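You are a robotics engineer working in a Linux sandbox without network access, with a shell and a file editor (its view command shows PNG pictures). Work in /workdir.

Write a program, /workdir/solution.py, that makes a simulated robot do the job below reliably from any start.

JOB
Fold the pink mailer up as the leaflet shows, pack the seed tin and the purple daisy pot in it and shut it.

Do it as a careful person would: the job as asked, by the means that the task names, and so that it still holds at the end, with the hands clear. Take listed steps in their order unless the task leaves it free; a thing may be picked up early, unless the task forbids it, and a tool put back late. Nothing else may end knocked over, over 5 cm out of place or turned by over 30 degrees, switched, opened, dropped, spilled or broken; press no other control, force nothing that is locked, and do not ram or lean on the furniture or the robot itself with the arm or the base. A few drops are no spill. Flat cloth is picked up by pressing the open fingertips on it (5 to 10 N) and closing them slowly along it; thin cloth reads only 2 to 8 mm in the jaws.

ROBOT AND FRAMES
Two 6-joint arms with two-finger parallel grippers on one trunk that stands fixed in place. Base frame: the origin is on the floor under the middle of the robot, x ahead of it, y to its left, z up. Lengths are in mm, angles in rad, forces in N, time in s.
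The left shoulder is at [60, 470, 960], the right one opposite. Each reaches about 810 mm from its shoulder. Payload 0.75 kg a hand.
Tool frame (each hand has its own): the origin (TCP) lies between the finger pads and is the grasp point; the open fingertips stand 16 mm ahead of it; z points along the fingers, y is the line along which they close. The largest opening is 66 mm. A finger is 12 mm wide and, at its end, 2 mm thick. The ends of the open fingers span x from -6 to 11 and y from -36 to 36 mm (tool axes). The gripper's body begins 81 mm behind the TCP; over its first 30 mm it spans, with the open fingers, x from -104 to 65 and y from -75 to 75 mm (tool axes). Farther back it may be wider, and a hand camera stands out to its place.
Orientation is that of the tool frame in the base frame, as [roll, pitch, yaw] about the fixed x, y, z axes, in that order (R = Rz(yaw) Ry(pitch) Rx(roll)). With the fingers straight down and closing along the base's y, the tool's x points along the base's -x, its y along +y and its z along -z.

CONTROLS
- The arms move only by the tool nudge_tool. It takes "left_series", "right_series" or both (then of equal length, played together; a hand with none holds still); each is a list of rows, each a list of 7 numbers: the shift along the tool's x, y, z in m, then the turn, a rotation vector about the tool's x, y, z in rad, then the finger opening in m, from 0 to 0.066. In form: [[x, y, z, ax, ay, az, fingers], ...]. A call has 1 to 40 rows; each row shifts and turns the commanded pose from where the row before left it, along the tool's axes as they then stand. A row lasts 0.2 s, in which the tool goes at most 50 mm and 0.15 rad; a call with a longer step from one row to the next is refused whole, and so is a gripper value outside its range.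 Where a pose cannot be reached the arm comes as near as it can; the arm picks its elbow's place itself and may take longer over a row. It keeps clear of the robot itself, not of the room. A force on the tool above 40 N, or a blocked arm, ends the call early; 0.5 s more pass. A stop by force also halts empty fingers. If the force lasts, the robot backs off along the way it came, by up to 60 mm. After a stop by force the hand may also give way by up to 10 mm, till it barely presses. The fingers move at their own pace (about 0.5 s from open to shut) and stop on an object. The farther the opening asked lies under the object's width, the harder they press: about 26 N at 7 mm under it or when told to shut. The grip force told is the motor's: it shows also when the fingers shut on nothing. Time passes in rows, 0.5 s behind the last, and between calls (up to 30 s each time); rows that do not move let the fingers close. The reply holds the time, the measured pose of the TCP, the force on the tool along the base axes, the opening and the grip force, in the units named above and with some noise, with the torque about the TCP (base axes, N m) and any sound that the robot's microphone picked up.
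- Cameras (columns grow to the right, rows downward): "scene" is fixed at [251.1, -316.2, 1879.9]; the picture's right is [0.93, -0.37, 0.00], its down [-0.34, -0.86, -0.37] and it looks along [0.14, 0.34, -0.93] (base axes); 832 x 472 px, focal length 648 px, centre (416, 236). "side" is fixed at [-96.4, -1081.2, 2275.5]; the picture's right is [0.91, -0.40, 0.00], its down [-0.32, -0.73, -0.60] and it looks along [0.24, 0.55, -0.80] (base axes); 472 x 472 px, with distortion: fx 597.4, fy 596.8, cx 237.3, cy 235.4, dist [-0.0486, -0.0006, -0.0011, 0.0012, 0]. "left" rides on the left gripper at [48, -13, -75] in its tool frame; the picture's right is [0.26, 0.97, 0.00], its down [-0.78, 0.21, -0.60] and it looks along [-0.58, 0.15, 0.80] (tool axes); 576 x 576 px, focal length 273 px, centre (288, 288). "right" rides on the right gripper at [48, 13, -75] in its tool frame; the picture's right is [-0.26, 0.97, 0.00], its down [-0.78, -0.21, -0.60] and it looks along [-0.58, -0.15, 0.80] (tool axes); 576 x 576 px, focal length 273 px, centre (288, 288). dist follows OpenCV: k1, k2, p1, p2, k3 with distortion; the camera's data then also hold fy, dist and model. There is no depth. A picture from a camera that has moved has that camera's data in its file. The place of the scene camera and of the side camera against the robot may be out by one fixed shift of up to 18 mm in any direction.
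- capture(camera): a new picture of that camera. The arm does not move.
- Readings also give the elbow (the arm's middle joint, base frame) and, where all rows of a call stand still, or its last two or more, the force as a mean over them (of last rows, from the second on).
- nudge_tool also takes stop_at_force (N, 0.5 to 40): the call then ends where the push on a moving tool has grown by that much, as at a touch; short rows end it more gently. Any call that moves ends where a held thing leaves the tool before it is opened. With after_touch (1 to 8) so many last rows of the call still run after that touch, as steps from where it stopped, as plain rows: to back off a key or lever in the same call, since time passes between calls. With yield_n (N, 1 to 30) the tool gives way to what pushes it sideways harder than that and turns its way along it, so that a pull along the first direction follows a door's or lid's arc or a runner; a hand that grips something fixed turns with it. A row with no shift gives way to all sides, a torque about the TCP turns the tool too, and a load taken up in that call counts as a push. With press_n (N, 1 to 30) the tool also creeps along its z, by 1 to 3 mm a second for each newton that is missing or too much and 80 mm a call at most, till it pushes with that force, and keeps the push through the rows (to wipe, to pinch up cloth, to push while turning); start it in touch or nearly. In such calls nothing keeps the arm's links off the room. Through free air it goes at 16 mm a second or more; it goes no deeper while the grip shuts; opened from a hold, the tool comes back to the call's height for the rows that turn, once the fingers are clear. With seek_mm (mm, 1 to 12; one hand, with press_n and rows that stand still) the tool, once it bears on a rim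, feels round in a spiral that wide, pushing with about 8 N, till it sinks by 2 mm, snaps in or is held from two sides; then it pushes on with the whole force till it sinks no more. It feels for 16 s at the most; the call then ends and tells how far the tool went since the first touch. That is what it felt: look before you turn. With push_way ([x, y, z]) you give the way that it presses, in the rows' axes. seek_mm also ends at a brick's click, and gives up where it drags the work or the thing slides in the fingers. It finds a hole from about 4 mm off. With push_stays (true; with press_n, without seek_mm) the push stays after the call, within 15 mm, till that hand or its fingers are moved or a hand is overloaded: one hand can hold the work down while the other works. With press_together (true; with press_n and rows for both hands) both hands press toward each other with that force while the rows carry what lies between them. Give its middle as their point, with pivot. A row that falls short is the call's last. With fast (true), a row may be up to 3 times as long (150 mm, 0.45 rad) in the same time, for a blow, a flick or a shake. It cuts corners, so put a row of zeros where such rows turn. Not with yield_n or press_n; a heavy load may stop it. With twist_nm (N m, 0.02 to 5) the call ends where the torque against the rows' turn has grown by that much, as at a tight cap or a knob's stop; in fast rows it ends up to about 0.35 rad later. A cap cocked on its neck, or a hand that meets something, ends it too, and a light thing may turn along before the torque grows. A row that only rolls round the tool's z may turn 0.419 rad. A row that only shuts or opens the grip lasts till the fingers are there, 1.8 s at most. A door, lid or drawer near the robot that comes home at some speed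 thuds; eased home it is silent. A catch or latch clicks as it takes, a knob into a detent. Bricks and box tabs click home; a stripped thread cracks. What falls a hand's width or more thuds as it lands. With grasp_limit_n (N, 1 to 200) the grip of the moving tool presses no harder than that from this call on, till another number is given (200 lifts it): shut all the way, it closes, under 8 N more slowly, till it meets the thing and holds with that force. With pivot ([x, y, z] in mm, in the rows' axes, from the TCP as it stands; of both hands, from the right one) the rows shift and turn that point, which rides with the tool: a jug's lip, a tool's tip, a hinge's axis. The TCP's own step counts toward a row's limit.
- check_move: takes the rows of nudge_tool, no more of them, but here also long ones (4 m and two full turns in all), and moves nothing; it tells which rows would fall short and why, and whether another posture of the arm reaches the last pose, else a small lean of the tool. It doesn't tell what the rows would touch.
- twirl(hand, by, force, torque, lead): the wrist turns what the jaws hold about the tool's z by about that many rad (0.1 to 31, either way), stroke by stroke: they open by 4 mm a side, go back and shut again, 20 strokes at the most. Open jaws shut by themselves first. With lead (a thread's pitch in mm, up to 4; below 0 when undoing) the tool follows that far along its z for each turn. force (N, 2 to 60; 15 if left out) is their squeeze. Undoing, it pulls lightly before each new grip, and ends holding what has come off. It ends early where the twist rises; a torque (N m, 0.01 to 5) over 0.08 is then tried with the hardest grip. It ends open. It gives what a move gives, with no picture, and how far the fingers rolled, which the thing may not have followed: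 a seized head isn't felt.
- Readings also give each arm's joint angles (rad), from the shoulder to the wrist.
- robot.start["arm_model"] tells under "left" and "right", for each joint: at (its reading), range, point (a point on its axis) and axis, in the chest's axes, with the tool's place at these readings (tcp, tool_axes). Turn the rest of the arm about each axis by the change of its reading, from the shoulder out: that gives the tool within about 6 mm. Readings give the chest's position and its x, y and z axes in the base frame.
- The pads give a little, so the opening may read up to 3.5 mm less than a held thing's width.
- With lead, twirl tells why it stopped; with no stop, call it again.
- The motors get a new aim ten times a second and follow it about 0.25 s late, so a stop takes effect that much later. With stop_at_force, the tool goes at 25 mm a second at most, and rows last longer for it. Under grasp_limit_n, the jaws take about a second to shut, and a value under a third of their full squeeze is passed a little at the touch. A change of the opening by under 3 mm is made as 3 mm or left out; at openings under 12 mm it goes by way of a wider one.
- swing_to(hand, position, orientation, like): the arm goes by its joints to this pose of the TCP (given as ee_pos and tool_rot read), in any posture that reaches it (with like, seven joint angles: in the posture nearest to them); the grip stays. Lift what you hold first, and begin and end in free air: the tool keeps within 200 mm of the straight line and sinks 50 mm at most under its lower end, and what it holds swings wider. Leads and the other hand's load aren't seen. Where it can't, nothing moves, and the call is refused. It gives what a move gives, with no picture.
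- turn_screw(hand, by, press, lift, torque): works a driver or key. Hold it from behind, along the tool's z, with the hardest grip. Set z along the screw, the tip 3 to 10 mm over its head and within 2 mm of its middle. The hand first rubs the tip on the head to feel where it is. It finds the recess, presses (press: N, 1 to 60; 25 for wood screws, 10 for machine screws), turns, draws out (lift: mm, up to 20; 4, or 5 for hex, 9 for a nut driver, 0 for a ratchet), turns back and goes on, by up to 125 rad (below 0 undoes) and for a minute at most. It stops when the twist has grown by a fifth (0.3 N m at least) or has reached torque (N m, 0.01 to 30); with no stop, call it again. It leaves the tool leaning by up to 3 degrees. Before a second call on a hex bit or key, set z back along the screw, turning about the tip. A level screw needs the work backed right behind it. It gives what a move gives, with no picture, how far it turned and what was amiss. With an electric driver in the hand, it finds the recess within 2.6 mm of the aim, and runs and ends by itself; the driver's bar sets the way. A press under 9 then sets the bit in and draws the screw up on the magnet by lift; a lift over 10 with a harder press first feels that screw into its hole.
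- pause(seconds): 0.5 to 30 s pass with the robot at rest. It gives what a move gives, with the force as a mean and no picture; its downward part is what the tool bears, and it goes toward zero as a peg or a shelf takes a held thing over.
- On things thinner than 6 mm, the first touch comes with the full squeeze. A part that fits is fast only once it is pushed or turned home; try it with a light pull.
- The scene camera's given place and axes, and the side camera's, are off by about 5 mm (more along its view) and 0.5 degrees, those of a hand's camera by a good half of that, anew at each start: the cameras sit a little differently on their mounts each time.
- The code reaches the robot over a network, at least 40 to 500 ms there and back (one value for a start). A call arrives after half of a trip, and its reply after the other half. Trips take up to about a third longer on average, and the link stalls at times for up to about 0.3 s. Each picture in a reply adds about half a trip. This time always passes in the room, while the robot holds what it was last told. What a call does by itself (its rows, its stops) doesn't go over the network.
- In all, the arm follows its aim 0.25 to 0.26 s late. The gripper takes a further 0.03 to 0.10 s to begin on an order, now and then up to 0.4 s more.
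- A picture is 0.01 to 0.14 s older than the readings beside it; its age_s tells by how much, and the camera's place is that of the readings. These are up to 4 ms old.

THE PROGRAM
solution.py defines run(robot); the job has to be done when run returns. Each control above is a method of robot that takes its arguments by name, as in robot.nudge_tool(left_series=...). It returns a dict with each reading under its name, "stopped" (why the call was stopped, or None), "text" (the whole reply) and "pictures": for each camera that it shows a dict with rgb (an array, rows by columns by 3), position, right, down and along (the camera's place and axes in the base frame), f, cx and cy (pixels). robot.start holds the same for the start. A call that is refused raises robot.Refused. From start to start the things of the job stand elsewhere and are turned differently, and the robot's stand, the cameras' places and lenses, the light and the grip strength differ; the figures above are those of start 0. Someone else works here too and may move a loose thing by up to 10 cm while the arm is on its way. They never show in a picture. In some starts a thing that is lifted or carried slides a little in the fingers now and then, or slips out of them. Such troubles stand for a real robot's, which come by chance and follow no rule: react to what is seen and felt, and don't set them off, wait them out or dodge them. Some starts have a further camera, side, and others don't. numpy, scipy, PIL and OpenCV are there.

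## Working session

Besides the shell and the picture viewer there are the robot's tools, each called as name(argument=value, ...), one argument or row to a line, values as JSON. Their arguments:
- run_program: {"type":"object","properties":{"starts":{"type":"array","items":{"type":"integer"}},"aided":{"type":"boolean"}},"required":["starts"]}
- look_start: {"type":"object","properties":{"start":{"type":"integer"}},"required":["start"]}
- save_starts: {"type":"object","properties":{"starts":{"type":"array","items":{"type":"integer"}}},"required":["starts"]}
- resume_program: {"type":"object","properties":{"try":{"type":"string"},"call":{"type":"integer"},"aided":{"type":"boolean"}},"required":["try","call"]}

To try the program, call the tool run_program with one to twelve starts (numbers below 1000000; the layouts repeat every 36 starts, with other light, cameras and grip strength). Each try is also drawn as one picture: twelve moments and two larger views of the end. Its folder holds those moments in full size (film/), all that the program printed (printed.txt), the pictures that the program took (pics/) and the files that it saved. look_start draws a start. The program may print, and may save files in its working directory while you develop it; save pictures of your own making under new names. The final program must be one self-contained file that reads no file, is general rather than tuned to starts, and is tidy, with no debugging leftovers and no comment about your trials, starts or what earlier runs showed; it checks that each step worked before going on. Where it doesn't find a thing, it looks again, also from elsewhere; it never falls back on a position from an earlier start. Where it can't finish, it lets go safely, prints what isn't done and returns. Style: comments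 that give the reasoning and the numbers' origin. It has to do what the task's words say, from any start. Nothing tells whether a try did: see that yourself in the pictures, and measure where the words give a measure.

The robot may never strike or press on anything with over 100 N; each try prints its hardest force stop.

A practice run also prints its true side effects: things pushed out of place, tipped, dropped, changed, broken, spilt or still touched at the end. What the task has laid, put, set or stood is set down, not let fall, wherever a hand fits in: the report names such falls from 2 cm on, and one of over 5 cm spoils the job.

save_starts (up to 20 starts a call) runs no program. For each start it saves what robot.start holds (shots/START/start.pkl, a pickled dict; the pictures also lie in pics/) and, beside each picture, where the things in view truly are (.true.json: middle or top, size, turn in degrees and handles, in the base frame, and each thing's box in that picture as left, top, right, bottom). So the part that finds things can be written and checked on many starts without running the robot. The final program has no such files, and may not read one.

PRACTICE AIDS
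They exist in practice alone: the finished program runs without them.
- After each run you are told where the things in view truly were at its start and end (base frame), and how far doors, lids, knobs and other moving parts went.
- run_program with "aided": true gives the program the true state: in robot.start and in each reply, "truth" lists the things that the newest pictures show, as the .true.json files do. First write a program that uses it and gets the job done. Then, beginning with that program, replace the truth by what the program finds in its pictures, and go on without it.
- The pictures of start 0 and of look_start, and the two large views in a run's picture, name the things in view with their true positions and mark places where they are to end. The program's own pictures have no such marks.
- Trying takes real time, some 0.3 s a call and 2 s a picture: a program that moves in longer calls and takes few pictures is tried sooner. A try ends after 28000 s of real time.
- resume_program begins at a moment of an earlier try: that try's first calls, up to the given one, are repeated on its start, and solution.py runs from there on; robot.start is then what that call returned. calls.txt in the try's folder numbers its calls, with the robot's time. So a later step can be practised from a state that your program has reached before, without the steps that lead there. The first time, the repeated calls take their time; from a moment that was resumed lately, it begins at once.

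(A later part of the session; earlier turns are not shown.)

run_program(
  starts=[7,33,18,14],
  aided=true,
)

```text
start 7: the program ran to its end; ended at 773 s after 436 calls; force stops 0; side effects: gift box front is still touched; picture: runs/070_start7/film.png
truly, at the start (base frame, mm): pink mailer middle [384.0, 85.0, 741.0], turned -68.0 degrees; seed tin middle [313.0, -127.0, 749.0], turned -131.0 degrees; pink mailer inside top [387.0, 87.0, 743.0], turned -68.0 degrees; purple daisy pot middle [637.0, -179.0, 758.0], turned -119.0 degrees; pink mailer right front ear middle [343.0, -43.0, 741.0], turned to -0.0 degrees (shut 90.0, open 0.0); pink mailer front wall middle [304.0, 53.0, 741.0], turned to 0.0 degrees (shut 90.0, open 0.0); pink mailer left outer wall middle [341.0, 193.0, 741.0], turned to -0.0 degrees (shut 90.0, open 0.0); pink mailer left front ear middle [266.0, 150.0, 741.0], turned to -0.0 degrees (shut 90.0, open 0.0); pink mailer right inner wall middle [453.0, -88.0, 741.0], turned to 0.0 degrees (shut 90.0, open 0.0); pink mailer right wall top middle [440.0, -56.0, 741.0], turned to 0.0 degrees (shut 90.0, open 0.0); pink mailer left wall top middle [327.0, 226.0, 741.0], turned to 0.0 degrees (shut 90.0, open 0.0); pink mailer right outer wall middle [427.0, -22.0, 741.0], turned to -0.0 degrees (shut 90.0, open 0.0); pink mailer back wall middle [464.0, 117.0, 741.0], turned to -0.0 degrees (shut 90.0, open 0.0); pink mailer left back ear middle [424.0, 213.0, 741.0], turned to 0.0 degrees (shut 90.0, open 0.0); pink mailer left inner wall middle [314.0, 259.0, 741.0], turned to 0.0 degrees (shut 90.0, open 0.0); pink mailer right back ear middle [501.0, 20.0, 741.0], turned to 0.0 degrees (shut 90.0,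 open 0.0)
truly, at the end (base frame, mm): pink mailer middle [394.0, 21.0, 742.0], turned -88.0 degrees; seed tin middle [557.0, -252.0, 749.0], turned -134.0 degrees; pink mailer inside top [398.0, 21.0, 743.0], turned -88.0 degrees; purple daisy pot middle [637.0, -179.0, 758.0], turned -119.0 degrees; pink mailer front wall middle [340.0, 19.0, 774.0], turned to 89.1 degrees (shut 90.0, open 0.0); pink mailer right front ear middle [366.0, -62.0, 773.0], turned to 83.9 degrees (shut 90.0, open 0.0); pink mailer right back ear middle [434.0, -57.0, 777.0], turned to 92.0 degrees (shut 90.0, open 0.0); pink mailer right outer wall middle [397.0, -95.0, 742.0], turned to 0.6 degrees (shut 90.0, open 0.0); pink mailer left front ear middle [361.0, 100.0, 773.0], turned to 89.7 degrees (shut 90.0, open 0.0); pink mailer back wall middle [455.0, 23.0, 773.0], turned to 77.1 degrees (shut 90.0, open 0.0); pink mailer right wall top middle [398.0, -131.0, 742.0], turned to 1.0 degrees (shut 90.0, open 0.0); pink mailer left inner wall middle [392.0, 116.0, 811.0], turned to 70.7 degrees (shut 90.0, open 0.0); pink mailer left back ear middle [430.0, 102.0, 777.0], turned to 88.7 degrees (shut 90.0, open 0.0); pink mailer left outer wall middle [391.0, 125.0, 767.0], turned to 50.8 degrees (shut 90.0, open 0.0); pink mailer left lid wing middle [476.0, 119.0, 855.0], turned to 0.5 degrees (shut 90.0, open 0.0); pink mailer lid middle [478.0, 23.0, 855.0], turned to -4.7 degrees (shut 90.0, open 0.0)
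truly, parts that move: pink mailer right front ear turns from 90 (shut) to 0 (open) degrees: -0 at the start, -14.8 to 172 on the way, 83.9 at the end; pink mailer front wall turns from 90 (shut) to 0 (open) degrees: 0 at the start, 0 to 144.9 on the way, 89.1 at the end; pink mailer left outer wall turns from 90 (shut) to 0 (open) degrees: -0 at the start, -0 to 90.7 on the way, 50.8 at the end; pink mailer left front ear turns from 90 (shut) to 0 (open) degrees: -0 at the start, -14.6 to 172 on the way, 89.7 at the end; pink mailer right inner wall turns from 90 (shut) to 0 (open) degrees: 0 at the start, 0 to 0.5 on the way, 0.5 at the end; pink mailer right wall top turns from 90 (shut) to 0 (open) degrees: 0 at the start, 0 to 1.5 on the way, 1 at the end; pink mailer left wall top turns from 90 (shut) to 0 (open) degrees: 0 at the start, 0 to 68.9 on the way, 35 at the end; pink mailer right outer wall turns from 90 (shut) to 0 (open) degrees: -0 at the start, -0.1 to 6.4 on the way, 0.6 at the end

start 33: the program ran to its end; ended at 1157 s after 623 calls; force stops 0; side effects: none; picture: runs/070_start33/film.png
truly, at the start (base frame, mm): pink mailer middle [398.0, 203.0, 741.0], turned -88.0 degrees; seed tin middle [549.0, -132.0, 749.0], turned 6.0 degrees; pink mailer inside top [402.0, 203.0, 743.0], turned -88.0 degrees; purple daisy pot middle [509.0, -26.0, 758.0], turned 112.0 degrees; pink mailer left outer wall middle [395.0, 319.0, 741.0], turned to -0.0 degrees (shut 90.0, open 0.0); pink mailer left wall top middle [394.0, 355.0, 741.0], turned to 0.0 degrees (shut 90.0, open 0.0); pink mailer left back ear middle [481.0, 309.0, 741.0], turned to 0.0 degrees (shut 90.0, open 0.0); pink mailer left front ear middle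 [310.0, 305.0, 741.0], turned to -0.0 degrees (shut 90.0, open 0.0); pink mailer back wall middle [485.0, 205.0, 741.0], turned to -0.0 degrees (shut 90.0, open 0.0); pink mailer left inner wall middle [393.0, 390.0, 741.0], turned to 0.0 degrees (shut 90.0, open 0.0); pink mailer front wall middle [312.0, 201.0, 741.0], turned to 0.0 degrees (shut 90.0, open 0.0); pink mailer left lid wing middle [567.0, 304.0, 741.0], turned to 0.0 degrees (shut 90.0, open 0.0); pink mailer lid middle [570.0, 208.0, 741.0], turned to -0.0 degrees (shut 90.0, open 0.0); pink mailer right outer wall middle [401.0, 87.0, 741.0], turned to -0.0 degrees (shut 90.0, open 0.0); pink mailer right back ear middle [486.0, 102.0, 741.0], turned to 0.0 degrees (shut 90.0, open 0.0); pink mailer right front ear middle [316.0, 97.0, 741.0], turned to -0.0 degrees (shut 90.0, open 0.0)
truly, at the end (base frame, mm): pink mailer middle [385.0, 23.0, 741.0], turned -88.0 degrees; seed tin middle [379.0, 5.0, 752.0], turned -6.0 degrees; pink mailer inside top [389.0, 23.0, 743.0], turned -88.0 degrees; purple daisy pot middle [401.0, 52.0, 761.0], turned 125.0 degrees; pink mailer right wall top middle [388.0, -57.0, 806.0], turned to 93.9 degrees (shut 90.0, open 0.0); pink mailer left wall top middle [382.0, 103.0, 807.0], turned to 80.0 degrees (shut 90.0, open 0.0); pink mailer right outer wall middle [388.0, -60.0, 774.0], turned to 89.6 degrees (shut 90.0, open 0.0); pink mailer left outer wall middle [382.0, 106.0, 774.0], turned to 89.7 degrees (shut 90.0, open 0.0); pink mailer right inner wall middle [388.0, -53.0, 774.0], turned to 85.5 degrees (shut 90.0, open 0.0); pink mailer right lid wing middle [389.0, -44.0, 781.0], turned to 100.8 degrees (shut 90.0, open 0.0); pink mailer right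 back ear middle [418.0, -56.0, 772.0], turned to 89.5 degrees (shut 90.0, open 0.0); pink mailer right front ear middle [358.0, -58.0, 773.0], turned to 89.5 degrees (shut 90.0, open 0.0); pink mailer left lid wing middle [384.0, 94.0, 780.0], turned to 92.3 degrees (shut 90.0, open 0.0); pink mailer left back ear middle [412.0, 104.0, 772.0], turned to 90.0 degrees (shut 90.0, open 0.0); pink mailer left inner wall middle [382.0, 99.0, 776.0], turned to 99.3 degrees (shut 90.0, open 0.0); pink mailer left front ear middle [352.0, 102.0, 773.0], turned to 89.8 degrees (shut 90.0, open 0.0)
truly, parts that move: pink mailer left outer wall turns from 90 (shut) to 0 (open) degrees: -0 at the start, -0.1 to 90.6 on the way, 89.7 at the end; pink mailer left wall top turns from 90 (shut) to 0 (open) degrees: 0 at the start, 0 to 82.4 on the way, 80 at the end; pink mailer left back ear turns from 90 (shut) to 0 (open) degrees: 0 at the start, -17.1 to 172 on the way, 90 at the end; pink mailer left front ear turns from 90 (shut) to 0 (open) degrees: -0 at the start, -12.8 to 172 on the way, 89.8 at the end; pink mailer back wall turns from 90 (shut) to 0 (open) degrees: -0 at the start, -0 to 148.2 on the way, 90.1 at the end; pink mailer left inner wall turns from 90 (shut) to 0 (open) degrees: 0 at the start, 0 to 110.6 on the way, 99.3 at the end; pink mailer front wall turns from 90 (shut) to 0 (open) degrees: 0 at the start, 0 to 144.1 on the way, 89.2 at the end; pink mailer left lid wing turns from 90 (shut) to 0 (open) degrees: 0 at the start, -3.3 to 172 on the way, 92.3 at the end

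start 18: the program ran to its end; ended at 801 s after 456 calls; force stops 1, the hardest at 42 N; side effects: gift box front is still touched; picture: runs/070_start18/film.png
truly, at the start (base frame, mm): pink mailer middle [236.0, 3.0, 741.0], turned -98.0 degrees; seed tin middle [274.0, -280.0, 749.0], turned 0.0 degrees; pink mailer inside top [240.0, 3.0, 743.0], turned -98.0 degrees; purple daisy pot middle [469.0, -247.0, 758.0], turned 94.0 degrees; pink mailer back wall middle [322.0, -9.0, 741.0], turned to -0.0 degrees (shut 90.0, open 0.0); pink mailer lid middle [406.0, -21.0, 741.0], turned to -0.0 degrees (shut 90.0, open 0.0); pink mailer left back ear middle [336.0, 94.0, 741.0], turned to 0.0 degrees (shut 90.0, open 0.0); pink mailer left lid wing middle [420.0, 73.0, 741.0], turned to 0.0 degrees (shut 90.0, open 0.0); pink mailer right back ear middle [306.0, -112.0, 741.0], turned to 0.0 degrees (shut 90.0, open 0.0); pink mailer right lid wing middle [392.0, -116.0, 741.0], turned to 0.0 degrees (shut 90.0, open 0.0); pink mailer tuck flap middle [486.0, -33.0, 741.0], turned to -0.0 degrees (shut 90.0, open 0.0); pink mailer left outer wall middle [253.0, 118.0, 741.0], turned to -0.0 degrees (shut 90.0, open 0.0); pink mailer left wall top middle [258.0, 154.0, 741.0], turned to 0.0 degrees (shut 90.0, open 0.0); pink mailer right outer wall middle [220.0, -111.0, 741.0], turned to -0.0 degrees (shut 90.0, open 0.0); pink mailer front wall middle [151.0, 16.0, 741.0], turned to 0.0 degrees (shut 90.0, open 0.0); pink mailer left inner wall middle [263.0, 188.0, 741.0], turned to 0.0 degrees (shut 90.0, open 0.0)
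truly, at the end (base frame, mm): pink mailer middle [397.0, 17.0, 742.0], turned -91.0 degrees; seed tin middle [556.0, -258.0, 749.0], turned -3.0 degrees; pink mailer inside top [401.0, 17.0, 743.0], turned -91.0 degrees; purple daisy pot middle [646.0, -277.0, 758.0], turned 90.0 degrees; pink mailer front wall middle [343.0, 18.0, 774.0], turned to 89.8 degrees (shut 90.0, open 0.0); pink mailer right front ear middle [366.0, -64.0, 773.0], turned to 87.7 degrees (shut 90.0, open 0.0); pink mailer right back ear middle [435.0, -62.0, 778.0], turned to 92.1 degrees (shut 90.0, open 0.0); pink mailer right outer wall middle [396.0, -99.0, 742.0], turned to 0.0 degrees (shut 90.0, open 0.0); pink mailer left front ear middle [368.0, 97.0, 773.0], turned to 89.5 degrees (shut 90.0, open 0.0); pink mailer back wall middle [459.0, 16.0, 773.0], turned to 75.6 degrees (shut 90.0, open 0.0); pink mailer right wall top middle [395.0, -135.0, 742.0], turned to 0.8 degrees (shut 90.0, open 0.0); pink mailer left back ear middle [436.0, 97.0, 778.0], turned to 88.9 degrees (shut 90.0, open 0.0); pink mailer left outer wall middle [398.0, 125.0, 763.0], turned to 41.0 degrees (shut 90.0, open 0.0); pink mailer left inner wall middle [398.0, 125.0, 809.0], turned to 65.8 degrees (shut 90.0, open 0.0); pink mailer lid middle [486.0, 16.0, 853.0], turned to -6.5 degrees (shut 90.0, open 0.0); pink mailer right inner wall middle [395.0, -170.0, 742.0], turned to 0.3 degrees (shut 90.0, open 0.0)
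truly, parts that move: pink mailer back wall turns from 90 (shut) to 0 (open) degrees: -0 at the start, -0 to 145.9 on the way, 75.6 at the end; pink mailer lid turns from 90 (shut) to 0 (open) degrees: -0 at the start, -6.7 to 2 on the way, -6.5 at the end; pink mailer left back ear turns from 90 (shut) to 0 (open) degrees: 0 at the start, -13.2 to 172 on the way, 88.9 at the end; pink mailer left lid wing turns from 90 (shut) to 0 (open) degrees: 0 at the start, -3.6 to 35.6 on the way, -0.3 at the end; pink mailer right back ear turns from 90 (shut) to 0 (open) degrees: 0 at the start, -20.2 to 172 on the way, 92.1 at the end; pink mailer right lid wing turns from 90 (shut) to 0 (open) degrees: 0 at the start, 0 to 0.1 on the way, 0.1 at the end; pink mailer tuck flap turns from 90 (shut) to 0 (open) degrees: -0 at the start, -0.2 to 0.6 on the way, -0.2 at the end; pink mailer left outer wall turns from 90 (shut) to 0 (open) degrees: -0 at the start, -0.4 to 90.5 on the way, 41 at the end

start 14: the program ran to its end; ended at 1371 s after 819 calls; force stops 0; side effects: none; picture: runs/070_start14/film.png
truly, at the start (base frame, mm): pink mailer middle [328.0, 94.0, 741.0], turned -126.0 degrees; seed tin middle [320.0, -174.0, 749.0], turned 6.0 degrees; pink mailer inside top [331.0, 91.0, 743.0], turned -126.0 degrees; purple daisy pot middle [490.0, -187.0, 758.0], turned 74.0 degrees; pink mailer front wall middle [258.0, 144.0, 741.0], turned to 0.0 degrees (shut 90.0, open 0.0); pink mailer left front ear middle [320.0, 228.0, 741.0], turned to -0.0 degrees (shut 90.0, open 0.0); pink mailer left outer wall middle [396.0, 188.0, 741.0], turned to -0.0 degrees (shut 90.0, open 0.0); pink mailer left wall top middle [417.0, 217.0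, 741.0], turned to 0.0 degrees (shut 90.0, open 0.0); pink mailer back wall middle [398.0, 43.0, 741.0], turned to -0.0 degrees (shut 90.0, open 0.0); pink mailer left back ear middle [458.0, 128.0, 741.0], turned to 0.0 degrees (shut 90.0, open 0.0); pink mailer right back ear middle [336.0, -40.0, 741.0], turned to 0.0 degrees (shut 90.0, open 0.0); pink mailer right lid wing middle [410.0, -85.0, 741.0], turned to 0.0 degrees (shut 90.0, open 0.0); pink mailer left inner wall middle [438.0, 245.0, 741.0], turned to 0.0 degrees (shut 90.0, open 0.0); pink mailer right front ear middle [198.0, 60.0, 741.0], turned to -0.0 degrees (shut 90.0, open 0.0); pink mailer right inner wall middle [218.0, -58.0, 741.0], turned to 0.0 degrees (shut 90.0, open 0.0); pink mailer right outer wall middle [260.0, 0.0, 741.0], turned to -0.0 degrees (shut 90.0, open 0.0)
truly, at the end (base frame, mm): pink mailer middle [387.0, 11.0, 742.0], turned -93.0 degrees; seed tin middle [402.0, -35.0, 752.0], turned -14.0 degrees; pink mailer inside top [391.0, 11.0, 743.0], turned -93.0 degrees; purple daisy pot middle [396.0, 12.0, 761.0], turned 99.0 degrees; pink mailer left wall top middle [392.0, 91.0, 806.0], turned to 95.0 degrees (shut 90.0, open 0.0); pink mailer right wall top middle [382.0, -69.0, 807.0], turned to 82.4 degrees (shut 90.0, open 0.0); pink mailer left lid wing middle [390.0, 82.0, 787.0], turned to 91.6 degrees (shut 90.0, open 0.0); pink mailer right lid wing middle [381.0, -60.0, 787.0], turned to 90.6 degrees (shut 90.0, open 0.0); pink mailer left outer wall middle [392.0, 95.0, 774.0], turned to 89.6 degrees (shut 90.0, open 0.0); pink mailer right outer wall middle [382.0, -72.0, 774.0], turned to 89.6 degrees (shut 90.0, open 0.0); pink mailer right back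 ear middle [412.0, -70.0, 772.0], turned to 90.0 degrees (shut 90.0, open 0.0); pink mailer left inner wall middle [391.0, 88.0, 774.0], turned to 85.4 degrees (shut 90.0, open 0.0); pink mailer right inner wall middle [383.0, -65.0, 775.0], turned to 96.9 degrees (shut 90.0, open 0.0); pink mailer left back ear middle [421.0, 89.0, 772.0], turned to 89.5 degrees (shut 90.0, open 0.0); pink mailer left front ear middle [361.0, 93.0, 773.0], turned to 89.5 degrees (shut 90.0, open 0.0); pink mailer right front ear middle [352.0, -67.0, 773.0], turned to 89.9 degrees (shut 90.0, open 0.0)
truly, parts that move: pink mailer front wall turns from 90 (shut) to 0 (open) degrees: 0 at the start, 0 to 141.9 on the way, 89.5 at the end; pink mailer left front ear turns from 90 (shut) to 0 (open) degrees: -0 at the start, -8.4 to 172 on the way, 89.5 at the end; pink mailer left outer wall turns from 90 (shut) to 0 (open) degrees: -0 at the start, -0 to 90.7 on the way, 89.6 at the end; pink mailer left wall top turns from 90 (shut) to 0 (open) degrees: 0 at the start, 0 to 95 on the way, 95 at the end; pink mailer back wall turns from 90 (shut) to 0 (open) degrees: -0 at the start, -0 to 147.7 on the way, 90.3 at the end; pink mailer left back ear turns from 90 (shut) to 0 (open) degrees: 0 at the start, -15.1 to 172 on the way, 89.5 at the end; pink mailer right back ear turns from 90 (shut) to 0 (open) degrees: 0 at the start, -24.5 to 172 on the way, 90 at the end; pink mailer right lid wing turns from 90 (shut) to 0 (open) degrees: 0 at the start, 0 to 172 on the way, 90.6 at the end
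```

```bash
cd /workdir; for s in 7 33 18 14; do echo == $s; cut -c1-150 runs/070_start$s/sum.txt | grep -v "find the\|cal \[\|aside"; done
```

```text
== 7
c100 prise up a lid wing [327  26   3] LW=32
c145 raise the back wall [313  31  -1] back=33 LW=28
c189 bend the front wall [388  22   1] front=25 LW=23
c214 fold the back wall [377  25  -4] back=85 LBE=-10 LW=10 RBE=-10
c247 fold the front wall [389  22  -1] front=77 LFE=-5 RFE=-5
c280 fold the left back ear [390  20  -2] back=79 LBE=94
c301 fold the left front ear [391  19  -2] LFE=101
c331 fold the right back ear [391  20  -2] back=74 RBE=92
c352 fold the right front ear [392  20  -2] RFE=101
c376 lean the lid back [395  21   0] front=90 back=78 lid=-4 LW=0
trying again to fold the left side wall: the left arm cannot reach [404.1 168.1 849. ]
trying again to fold the left side wall: the left arm cannot reach [409.3 167.6 848.8]
trying again to fold the left side wall: the left arm cannot reach [393.7 171.5 848.4]
NOT DONE fold the left side wall
== 33
c144 prise up a lid wing [316  29   1] LW=30
c167 raise the back wall [316  29   1] back=36 LW=25
c208 bend the front wall [388  22   0] front=26 LW=22
c232 fold the back wall [375  23  -3] back=85 LBE=-10 LW=9 RBE=-10
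c269 fold the front wall [390  20  -1] front=77 LFE=-4 RFE=-4
c301 fold the left back ear [390  20  -1] back=81 LBE=101
c319 fold the left front ear [390  20  -1] front=73 LFE=93
c354 fold the right back ear [390  19  -1] RBE=94
c375 fold the right front ear [391  20  -1] front=69 RFE=93
c399 lean the lid back [387  22   1] front=89 back=82 lid=-6 LW=1
   >> 411 stopped in row 9 (left hand): the held thing left the tool; the commanded pose is now the measured one
   >> 414 stopped in row 1 (left hand): the held thing left the tool; the commanded pose is now the measured one
   >> 415 stopped (left hand): the held thing left the tool; the commanded pose is now the measured one
   >> 416 stopped (left hand): the held thing left the tool; the commanded pose is now the measured one
   >> 417 stopped in row 1 (left hand): the held thing left the tool; the commanded pose is now the measured one
   >> 418 stopped (left hand): the held thing left the tool; the commanded pose is now the measured one
   >> 419 stopped (left hand): the held thing left the tool; the commanded pose is now the measured one
   >> 423 heard: click, click
c429 fold the left side wall [388  20   0] back=88 LO=90 LT=80 LI=99 LFE=90 LBE=90
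   >> 445 right hand out of reach, approached as far as the arm can: row 20 (row 20: the arm can't take that pose from this posture; short by 15.0 mm 
   BRANCH 445 fold_side.travel [ 0.3  0.5  2.2  1.8  0.8 -2.6] [ 0.4  0.2  2.1 -0.5 -0.  -0.3]
trying again to fold the right side wall: an arm fell short of its pose
   >> 479 heard: click, click
c486 fold the right side wall [386  25   2] RO=90 RT=81 RI=98 RBE=90
c517 pack the seed tin [387  26   2]
c542 pack the purple daisy pot [387  26   2]
c561 bend the tuck flap [386  25   2] lid=-4 tuck=67 RT=95 RI=85
c577 fold the left lid wing [386  25   2] LW=92
c610 fold the right lid wing [385  23   2] RW=101
c623 shut the lid [385  23   2] lid=91 tuck=88
ALL DONE
== 18
c118 prise up a lid wing [314  28  -2] LW=29
c142 raise the back wall [314  28  -1] back=36 LW=25
c184 bend the front wall [389  23  -1] front=26 LW=22
c208 fold the back wall [365  24  -7] back=83 LBE=-6 LW=8 RBE=-6
c251 fold the front wall [392  22  -1] front=77
c284 fold the left back ear [392  22  -2] back=78 LBE=93
c305 fold the left front ear [393  22  -2] front=71 LFE=92
c340 fold the right back ear [393  22  -2] RBE=92
c359 fold the right front ear [394  22  -2] RFE=101
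c383 lean the lid back [392  23   0] front=89 back=80 lid=-7 LW=-0
   >> 403 stopped in row 11 (left hand): the force on the tool passed its limit at 42 N (the readings are from after the stop); the commanded pose is 
trying again to fold the left side wall: stopped in row 11 (left hand): the force on the tool passed its limit at 42 N (the readings are from after th
trying again to fold the left side wall: the left arm cannot reach [402.6 181.5 838. ]
trying again to fold the left side wall: the left arm cannot reach [402.6 179.7 838.4]
trying again to fold the left side wall: the left arm cannot reach [402.7 178.6 838.5]
NOT DONE fold the left side wall
== 14
c125 prise up a lid wing [315  33  -5] LW=36
c170 raise the back wall [314  31   1] back=36 LW=26
c212 bend the front wall [384  23  -1] front=27 LW=21
c238 fold the back wall [369  27  -7] back=85 LBE=-9 LW=9 RBE=-9
c280 fold the front wall [390  20   1] front=74
c311 fold the left back ear [390  20   1] back=77 LBE=94
c332 fold the left front ear [390  20   1] front=70 LFE=101
c376 fold the right back ear [389  20   0] RBE=100
c397 fold the right front ear [390  20   0] RFE=101
c421 lean the lid back [385  19   0] front=90 lid=-8 LW=-0 RFE=96
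   >> 435 stopped in row 9 (left hand): the held thing left the tool; the commanded pose is now the measured one
c457 fold the left side wall [388  16  -3] LO=90 LT=79 LI=100 LFE=90 LBE=89
   >> 491 heard: click, click
c498 fold the right side wall [385  11  -5] back=88 RO=90 RT=80 RI=99 RFE=90 RBE=90
c536 pack the seed tin [376   7  -4]
c573 pack the purple daisy pot [385  11   1]
c632 bend the tuck flap [388  13  -2] lid=-0 tuck=66
c776 fold the left lid wing [390   9  -2] LW=92
   >> 786 heard: click, click
c805 fold the right lid wing [388  12  -3] LT=94 LI=86 RW=94
c818 shut the lid [387  11  -3] lid=84 tuck=95 RW=91
ALL DONE
```

```bash
cd /workdir; for s in 7 18; do echo == $s; awk '/-- fold the left side/{f=1} f' runs/070_start$s/out.txt | cut -c1-170 | grep -v "^#" | head -21; done;  echo == 33; awk '/-- fold the left side/{f=1} f' runs/070_start33/out.txt | cut -c1-170 | grep -v "^#" | head -20
```

```text
== 7
-- fold the left side wall
377 fold_side.travel |l [11 240 37] e[-1 0 2] F[-3 0 3]
378 fold_side |l [9 234 8] e[-3 2 -1] F[-3 1 3]
382 fold_side |r [-58 -44 54] e[2 -1 -1] F[5 7 -4] w1.9 box(2,-4,-1,t8) RO=6
383 fold_side |l [15 196 25] e[3 3 -1] F[3 1 -6] box(4,-6,-2,t8) LO=5 LT=2 LI=2
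384 fold_side |l [13 180 50] e[1 2 -1] F[0 2 -4] |r [-59 -36 45] e[1 -2 -1] F[-3 -5 15] w1.9 box(1,-4,-3,t0) LO=27 LT=9 LI=8 RO=1
387 LOOK [396.2  17.   -2.3] LO=27 LT=9 LI=8
388 fold_side |l [12 90 84] e[0 0 -2] F[-4 3 2] LO=88 LT=5 LI=4
389 fold_side |l [22 56 67] e[10 2 5] F[-4 6 5] w42.5 LO=91 LT=69 LI=31 LBE=97
390 fold_side |l [15 43 23] e[3 -1 4] F[-2 4 6] w40.3 LT=64 LI=82 LBE=95
391 fold_side |l [13 76 20] e[1 0 -2] F[7 -8 -2] w9.1 LT=62 LI=116 LFE=90 LBE=90
392 fold_side |l [13 82 20] e[1 1 -1] F[5 -5 0] w8.6 back=80 LT=60 LI=120
393 fold_side |l [9 83 10] e[-3 2 -6] F[2 -4 16] w9.1 box(-1,2,1,t0)
394 fold_side |l [9 83 9] e[0 0 1] F[-2 1 10] w8.6 box(-1,2,1,t0) LI=118
395 fold_side |l [9 83 9] e[0 0 1] F[-2 1 10] w8.6 box(-1,2,1,t0)
396 fold_side |l [10 82 8] e[0 -1 7] F[-1 2 35] w8.4 box(-1,2,1,t0) LT=63
397 fold_side |l [11 82 10] e[1 0 4] F[-4 5 -5] w8.4 LI=116
398 fold_side |l [11 79 12] e[2 -3 6] F[-1 1 -2] w24.5 LT=57 LI=112
399 fold_side.back_off |l [1 81 105] e[2 -1 -1] F[0 -1 -4] w24.2 LO=52 LT=35 LI=71
403 LOOK [396.2  18.4  -1.7] LO=52 LT=35 LI=71 back=80
404 release.back_off |r [-62 -37 38] e[-2 -3 -8] F[-2 -2 -2] w40.1 front=78 RFE=98
== 18
-- fold the left side wall
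384 fold_side.travel |l [11 240 36] e[-1 0 1] F[-3 0 2]
385 fold_side |l [10 232 9] e[-2 0 0] F[-4 0 3]
389 fold_side |r [-55 -44 54] e[-1 0 0] F[4 6 -3] w1.8 box(1,-4,-1,t8) RO=7
390 fold_side |l [17 196 27] e[5 3 1] F[4 1 -5] box(3,-6,-2,t8) LO=5 LT=3 LI=2
391 fold_side |l [16 181 51] e[4 2 0] F[0 2 -5] |r [-54 -38 47] e[0 -3 0] F[-2 -4 17] w1.8 box(2,-4,-2,t0) back=79 LO=25 LT=10 LI=9 RO=1
394 LOOK [394.2  18.4  -2.5] LO=26 LT=10 LI=9
395 fold_side |l [16 91 86] e[4 1 0] F[-3 4 2] LO=87 LT=5 LI=4
396 fold_side |l [21 53 67] e[9 -1 6] F[-4 5 5] w42.3 LO=90 LT=69 LI=30 LFE=94
397 fold_side |l [19 44 23] e[7 0 5] F[-3 6 5] w40.2 LT=72 LI=74 LFE=92
398 fold_side |l [15 78 20] e[3 1 -2] F[5 -6 -8] w8.7 LT=69 LI=111 LFE=90 LBE=90
399 fold_side |l [14 82 20] e[2 1 -1] F[5 -5 -1] w8.1 back=81
400 fold_side |l [8 84 5] e[-4 3 -11] F[0 -2 11] w9.0 box(-2,2,2,t0)
401 fold_side |l [8 84 4] e[0 0 2] F[-2 1 15] w8.7 box(-2,2,2,t0)
402 fold_side |l [8 84 4] e[0 0 2] F[-2 1 14] w8.4 box(-2,2,2,t0)
403 fold_side |l [8 84 4] e[0 0 0] F[-2 4 0] w8.7 box(-2,2,2,t0)
404 recover |l [10 82 6] e[2 -2 2] F[-1 -1 -3] w22.8 box(-2,2,2,t0) LT=64 LI=108
405 recover.back_off |l [9 81 97] e[9 -2 12] F[4 -3 -3] w22.5 box(-1,2,1,t0) LO=57 LT=39 LI=67
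406 release.back_off |r [-55 -33 49] e[1 2 2] F[2 4 -3] w39.9 box(-1,2,1,t0) front=77 LO=55
407 release.back_off |r [-53 -57 115] e[3 3 9] F[4 6 -3] w39.9 box(-1,2,1,t0)
415 LOOK [393.   20.7  -1.4] front=77 back=80 lid=-6 tuck=-0 LO=40 LT=38 LI=66 LFE=90 LBE=89 LW=-0 RO=0 RT=1 RI=0 RFE=101 RBE=92 RW=0
== 33
-- fold the left side wall
400 fold_side.travel |l [13 240 35] e[1 0 0] F[-3 1 2]
401 fold_side |l [11 232 9] e[-1 0 0] F[-3 2 3]
402 fold_side |r [-52 -45 53] e[1 0 -1] F[5 6 -4] w2.2 box(2,-4,-1,t6) RO=5
403 fold_side |l [17 198 24] e[5 6 -1] F[2 3 -5] box(5,-7,-2,t6) LO=4 LT=3 LI=3
404 fold_side |l [15 182 48] e[3 3 -2] F[-1 2 -5] |r [-52 -38 45] e[0 -2 -1] F[-1 -1 14] w2.2 box(2,-5,-2,t0) LO=23 LT=11 LI=10 RO=1
407 LOOK [389.   17.4  -1.4] LO=23 LT=11 LI=10
408 fold_side |l [13 90 88] e[1 1 1] F[-3 4 4] LO=86 LT=5 LI=4
409 fold_side |l [22 55 69] e[10 1 7] F[-3 6 6] w42.1 LO=91 LT=82 LI=13 LFE=97
410 fold_side |l [15 41 22] e[3 -3 3] F[-3 3 4] w40.2 LT=80 LI=67 LFE=93 LBE=94
420 fold_side |l [12 76 23] e[0 0 2] F[-2 2 0] w8.9 box(-0,3,1,t0) LT=69 LI=111 LFE=90 LBE=90
421 fold_side |l [12 81 23] e[0 0 2] F[-1 1 -1] w8.9 box(-0,3,1,t0)
422 fold_side |l [9 82 6] e[-3 1 -9] F[3 -2 16] w8.8 box(-1,3,2,t0) LT=76 LI=104
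423 fold_side |l [10 81 5] e[0 0 1] F[-1 2 17] w8.6 box(-1,3,2,t0) LT=80 LI=100
424 fold_side |l [10 81 6] e[1 -1 2] F[-2 1 0] w23.8 box(-1,3,1,t0) back=86
425 fold_side.back_off |l [-2 81 96] e[-1 0 -8] F[2 -1 -4] w23.8 box(-1,3,1,t0) back=88
429 LOOK [388.   20.2   0. ] LO=90 LT=80 LI=99 back=88
-- fold the right side wall
430 release.back_off |r [-50 -33 49] e[2 2 2] F[1 1 -4] w40.1
431 release.back_off |r [-48 -56 122] e[5 6 16] F[5 6 -4] w40.1
```

```bash
cd /workdir; awk '/-- fold the left side/{f=1} f' runs/070_start14/out.txt | cut -c1-150 | grep -v "^#" | grep "LOOK\|^--\|THING" | cut -c1-90 | tr '\n' ';' | sed 's/  */ /g'; echo; awk '/-- pack the seed/{f=1} f' runs/070_start14/out.txt | cut -c1-150 | grep -v "^#" | head -48; tail -12 runs/070_start14/out.txt | cut -c1-150;  tail -12 runs/070_start33/out.txt | cut -c1-150
```

```text
-- fold the left side wall;431 LOOK [386. 17. -2.1] LO=31 LT=9 LI=8;450 LOOK [387.8 16. -3.1] LO=90 LT=73 LI=106 back=82;457 LOOK [387.8 16. -3.1] ;-- fold the right side wall;466 LOOK [387.8 15.9 -3. ] front=82;475 LOOK [388. 14.9 -3.3] front=89;485 LOOK [386.8 14. -3.1] RO=26 RT=10 RI=9;498 LOOK [384.6 11.2 -5.1] RO=90 RT=80 RI=99 back=88;-- pack the seed tin;505 LOOK [384.7 11. -5.2] ;506 THING seed tin [ 561. -210.] [561.0, -210.0, 749.0];512 THING seed tin [ 514. -140.] [514.0, -140.0, 749.0];518 THING seed tin [ 514. -140.] [514.0, -140.0, 749.0];536 LOOK [376.3 7. -3.8] ;-- pack the purple daisy pot;545 LOOK [386. 21.4 -1.4] front=90;551 LOOK [384.7 11. 1. ] ;552 THING purple daisy pot [ 645. -204.] [645.0, -204.0, 758.0];558 THING purple daisy pot [ 645. -204.] [645.0, -204.0, 758.0];573 LOOK [384.7 11. 1. ] ;-- bend the tuck flap;581 LOOK [384.9 11.1 0.9] ;592 LOOK [428. 14.3 0.6] tuck=54 lid=2;598 LOOK [428.3 14.3 0.3] front=89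;609 LOOK [386. 15.3 -1.5] front=90;616 LOOK [386. 15.3 -1.4] ;622 LOOK [385.9 15.1 -1.2] ;632 LOOK [388.1 13.3 -2.4] tuck=66 lid=-0;-- fold the left lid wing;651 LOOK [358. 7. 5.4] LW=45 lid=2;657 LOOK [359.3 13. 5.8] front=89;668 LOOK [386. 19.2 -1.3] front=90;675 LOOK [385. 12.3 0.7] ;682 LOOK [385. 12.3 0.6] ;692 LOOK [353.7 3. 10.6] LW=45 lid=2;698 LOOK [354. 8. 11.] front=90;709 LOOK [386. 18.8 -1.3] front=90;716 LOOK [385. 13.7 0. ] ;722 LOOK [385. 13.9 0. ] ;734 LOOK [352. 4.7 11.1] LW=45 lid=2;740 LOOK [352. 10.3 11.8] front=90;751 LOOK [386.9 20.8 -1.2] front=90;758 LOOK [386.7 11.7 -1. ] ;765 LOOK [386.9 11.8 -1.2] ;776 LOOK [389.9 9.1 -2.4] LW=92 lid=0;-- fold the right lid wing;781 LOOK [389.7 9.3 -2.4] ;789 LOOK [389.9 9.4 -2.4] ;805 LOOK [388.1 12.2 -3.3] RW=94 lid=0;-- shut the lid;818 LOOK [387. 11. -3.4] lid=84 tuck=95;
-- pack the seed tin
499 release.back_off |l [-56 39 36] e[-3 1 -10] F[2 -2 -3] w39.8
500 release.back_off |l [-53 66 105] e[2 0 -1] F[4 -5 -3] w39.8
505 LOOK [384.7  11.   -5.2] 
506 THING seed tin [ 561. -210.] [561.0, -210.0, 749.0]
507 pick.travel |r [196 -202 60] e[0 2 0] F[-8 -6 1]
512 THING seed tin [ 514. -140.] [514.0, -140.0, 749.0]
513 pick.travel |r [142 -137 63] e[0 1 3] F[-4 -4 -2] lid=-7
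518 THING seed tin [ 514. -140.] [514.0, -140.0, 749.0]
519 pack.pick |r [143 -141 28] e[1 -2 2] F[1 -1 3] box(-2,1,-0,t0) back=89
523 pack.pick |r [142 -139 6] e[-1 0 -1] F[2 1 2] box(-2,1,-0,t0)
524 pack.pick |r [140 -139 4] e[-2 -1 -3] F[-3 -1 4] w47.7 box(-2,1,-0,t0)
525 pack |r [-14 -19 81] e[-1 0 -4] F[-4 -10 1] w47.7 box(-4,1,-1,t0)
529 pack.set_down |r [-6 -19 13] e[-1 0 -4] F[-1 -2 1] w47.7 box(-4,1,-2,t0)
530 pack.set_down |r [-5 -18 7] e[0 1 2] F[-2 -1 6] w47.7 box(-4,1,-2,t0)
531 pack.set_down |r [-6 -20 4] e[-1 -1 -2] F[-2 -3 4] w55.7 box(-8,-4,1,t0)
532 pack.set_down |r [-16 -19 104] e[1 0 0] F[1 1 -4] w55.7 box(-8,-4,2,t0)
536 LOOK [376.3   7.   -3.8] 
-- pack the purple daisy pot
537 hold_front.travel |r [-56 -57 89] e[-2 -2 -4] F[-3 -5 1] w49.6
538 put_in_place.hold_front |r [-56 -38 46] e[-2 -2 -1] F[-3 -6 2] w49.6
539 put_in_place.hold_front |r [-55 -36 45] e[0 0 -1] F[-1 -2 0] w9.1 box(-2,-0,-1,t0)
540 hold_front.pinch |r [-55 -36 46] e[0 0 -1] F[1 1 1] w1.9 box(-4,-0,-1,t0)
541 put_in_place.hold_front |r [-56 -35 46] e[-1 1 -1] F[-5 -6 3] w1.9 box(-6,1,-1,t0)
542 put_in_place.hold_front |r [-55 -34 46] e[0 2 -1] F[-2 -2 17] w1.9 box(-5,1,-1,t0)
545 LOOK [386.   21.4  -1.4] front=90
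546 release.back_off |r [-51 -40 35] e[-3 -1 -12] F[-1 0 -3] w39.8 box(-1,-10,2,t0)
547 release.back_off |r [-49 -62 106] e[0 3 0] F[4 6 -4] w39.8 box(-1,-10,2,t0)
551 LOOK [384.7  11.    1. ] 
552 THING purple daisy pot [ 645. -204.] [645.0, -204.0, 758.0]
553 pick.travel |r [259 -220 91] e[2 0 -1] F[-10 -5 1]
558 THING purple daisy pot [ 645. -204.] [645.0, -204.0, 758.0]
559 pack.pick |r [257 -220 44] e[0 0 0] F[1 1 2]
560 pack.pick |r [257 -219 21] e[0 0 0] F[2 0 1]
561 pack.pick |r [255 -219 18] e[-1 0 -3] F[0 0 3] w38.2
562 pack |r [13 21 100] e[2 -5 0] F[-5 -8 1] w38.1
566 pack.set_down |r [17 27 30] e[-2 1 -1] F[-4 -5 2] w38.1
567 pack.set_down |r [20 28 24] e[1 2 4] F[1 2 2] w38.1
568 pack.set_down |r [19 28 22] e[0 2 2] F[-1 -3 2] w46.1
569 pack.set_down |r [7 25 119] e[0 -1 0] F[1 0 -4] w46.1
573 LOOK [384.7  11.    1. ] 
-- bend the tuck flap
574 bear_down.travel |r [-8 -90 100] e[-3 -1 -1] F[-4 -3 2]
575 press.bear_down |r [-7 -81 74] e[-2 -1 -1] F[-3 -4 3]
577 press.bear_down |r [-7 -81 66] e[-2 -2 -3] F[1 -1 15]
581 LOOK [384.9  11.1   0.9] 
582 grip.travel |l [75 96 225] e[0 -2 0] F[-6 3 1] w49.9
583 bend_tuck.grip |l [71 56 209] e[-2 -1 1] F[-5 5 1] w49.9
801 squeeze.back_off |r [44 -140 127] e[3 1 1] F[5 4 -5] w42.7 box(-2,2,-1,t1) RO=91
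805 LOOK [388.1  12.2  -3.3] RW=94 lid=0
# c805 fold the right lid wing [388  12  -3] LT=94 LI=86 RW=94
-- shut the lid
806 shut_lid.travel |r [28 -23 215] e[1 1 -1] F[-6 -8 -2] w39.7 RO=89
810 shut_lid |r [-47 -22 84] e[-1 2 2] F[0 2 4] w26.9 lid=72 tuck=103 LW=98
811 shut_lid |r [-25 -24 74] e[5 0 5] F[4 3 13] w53.8 lid=86 tuck=94 LW=125 RW=91
812 shut_lid |r [-29 -25 128] e[1 -1 -2] F[-1 0 -5] w52.3
813 look.release |l [-5 87 101] e[0 0 0] F[4 -3 -3] lid=84 LW=92
818 LOOK [387.   11.   -3.4] lid=84 tuck=95
# c818 shut the lid [387  11  -3] lid=84 tuck=95 RW=91
# ALL DONE
606 squeeze.back_off |r [52 -141 129] e[2 1 1] F[7 2 -4] w43.4
610 LOOK [385.   22.9   2.1] RW=101 lid=-7
# c610 fold the right lid wing [385  23   2] RW=101
-- shut the lid
611 shut_lid.travel |r [41 -23 217] e[-1 1 -1] F[-8 -8 -2] w38.0
615 shut_lid |r [-50 -19 85] e[-4 5 2] F[-1 3 4] w23.8 lid=72 tuck=104
616 shut_lid |r [-28 -27 66] e[2 -3 -3] F[0 0 11] w53.4 lid=91 tuck=88
617 shut_lid |r [-30 -24 128] e[0 0 -1] F[0 0 -5] w51.8
618 look.release |l [-3 88 102] e[1 -1 1] F[5 -5 -4]
623 LOOK [385.   23.    2.1] lid=91 tuck=88
# c623 shut the lid [385  23   2] lid=91 tuck=88
# ALL DONE
```

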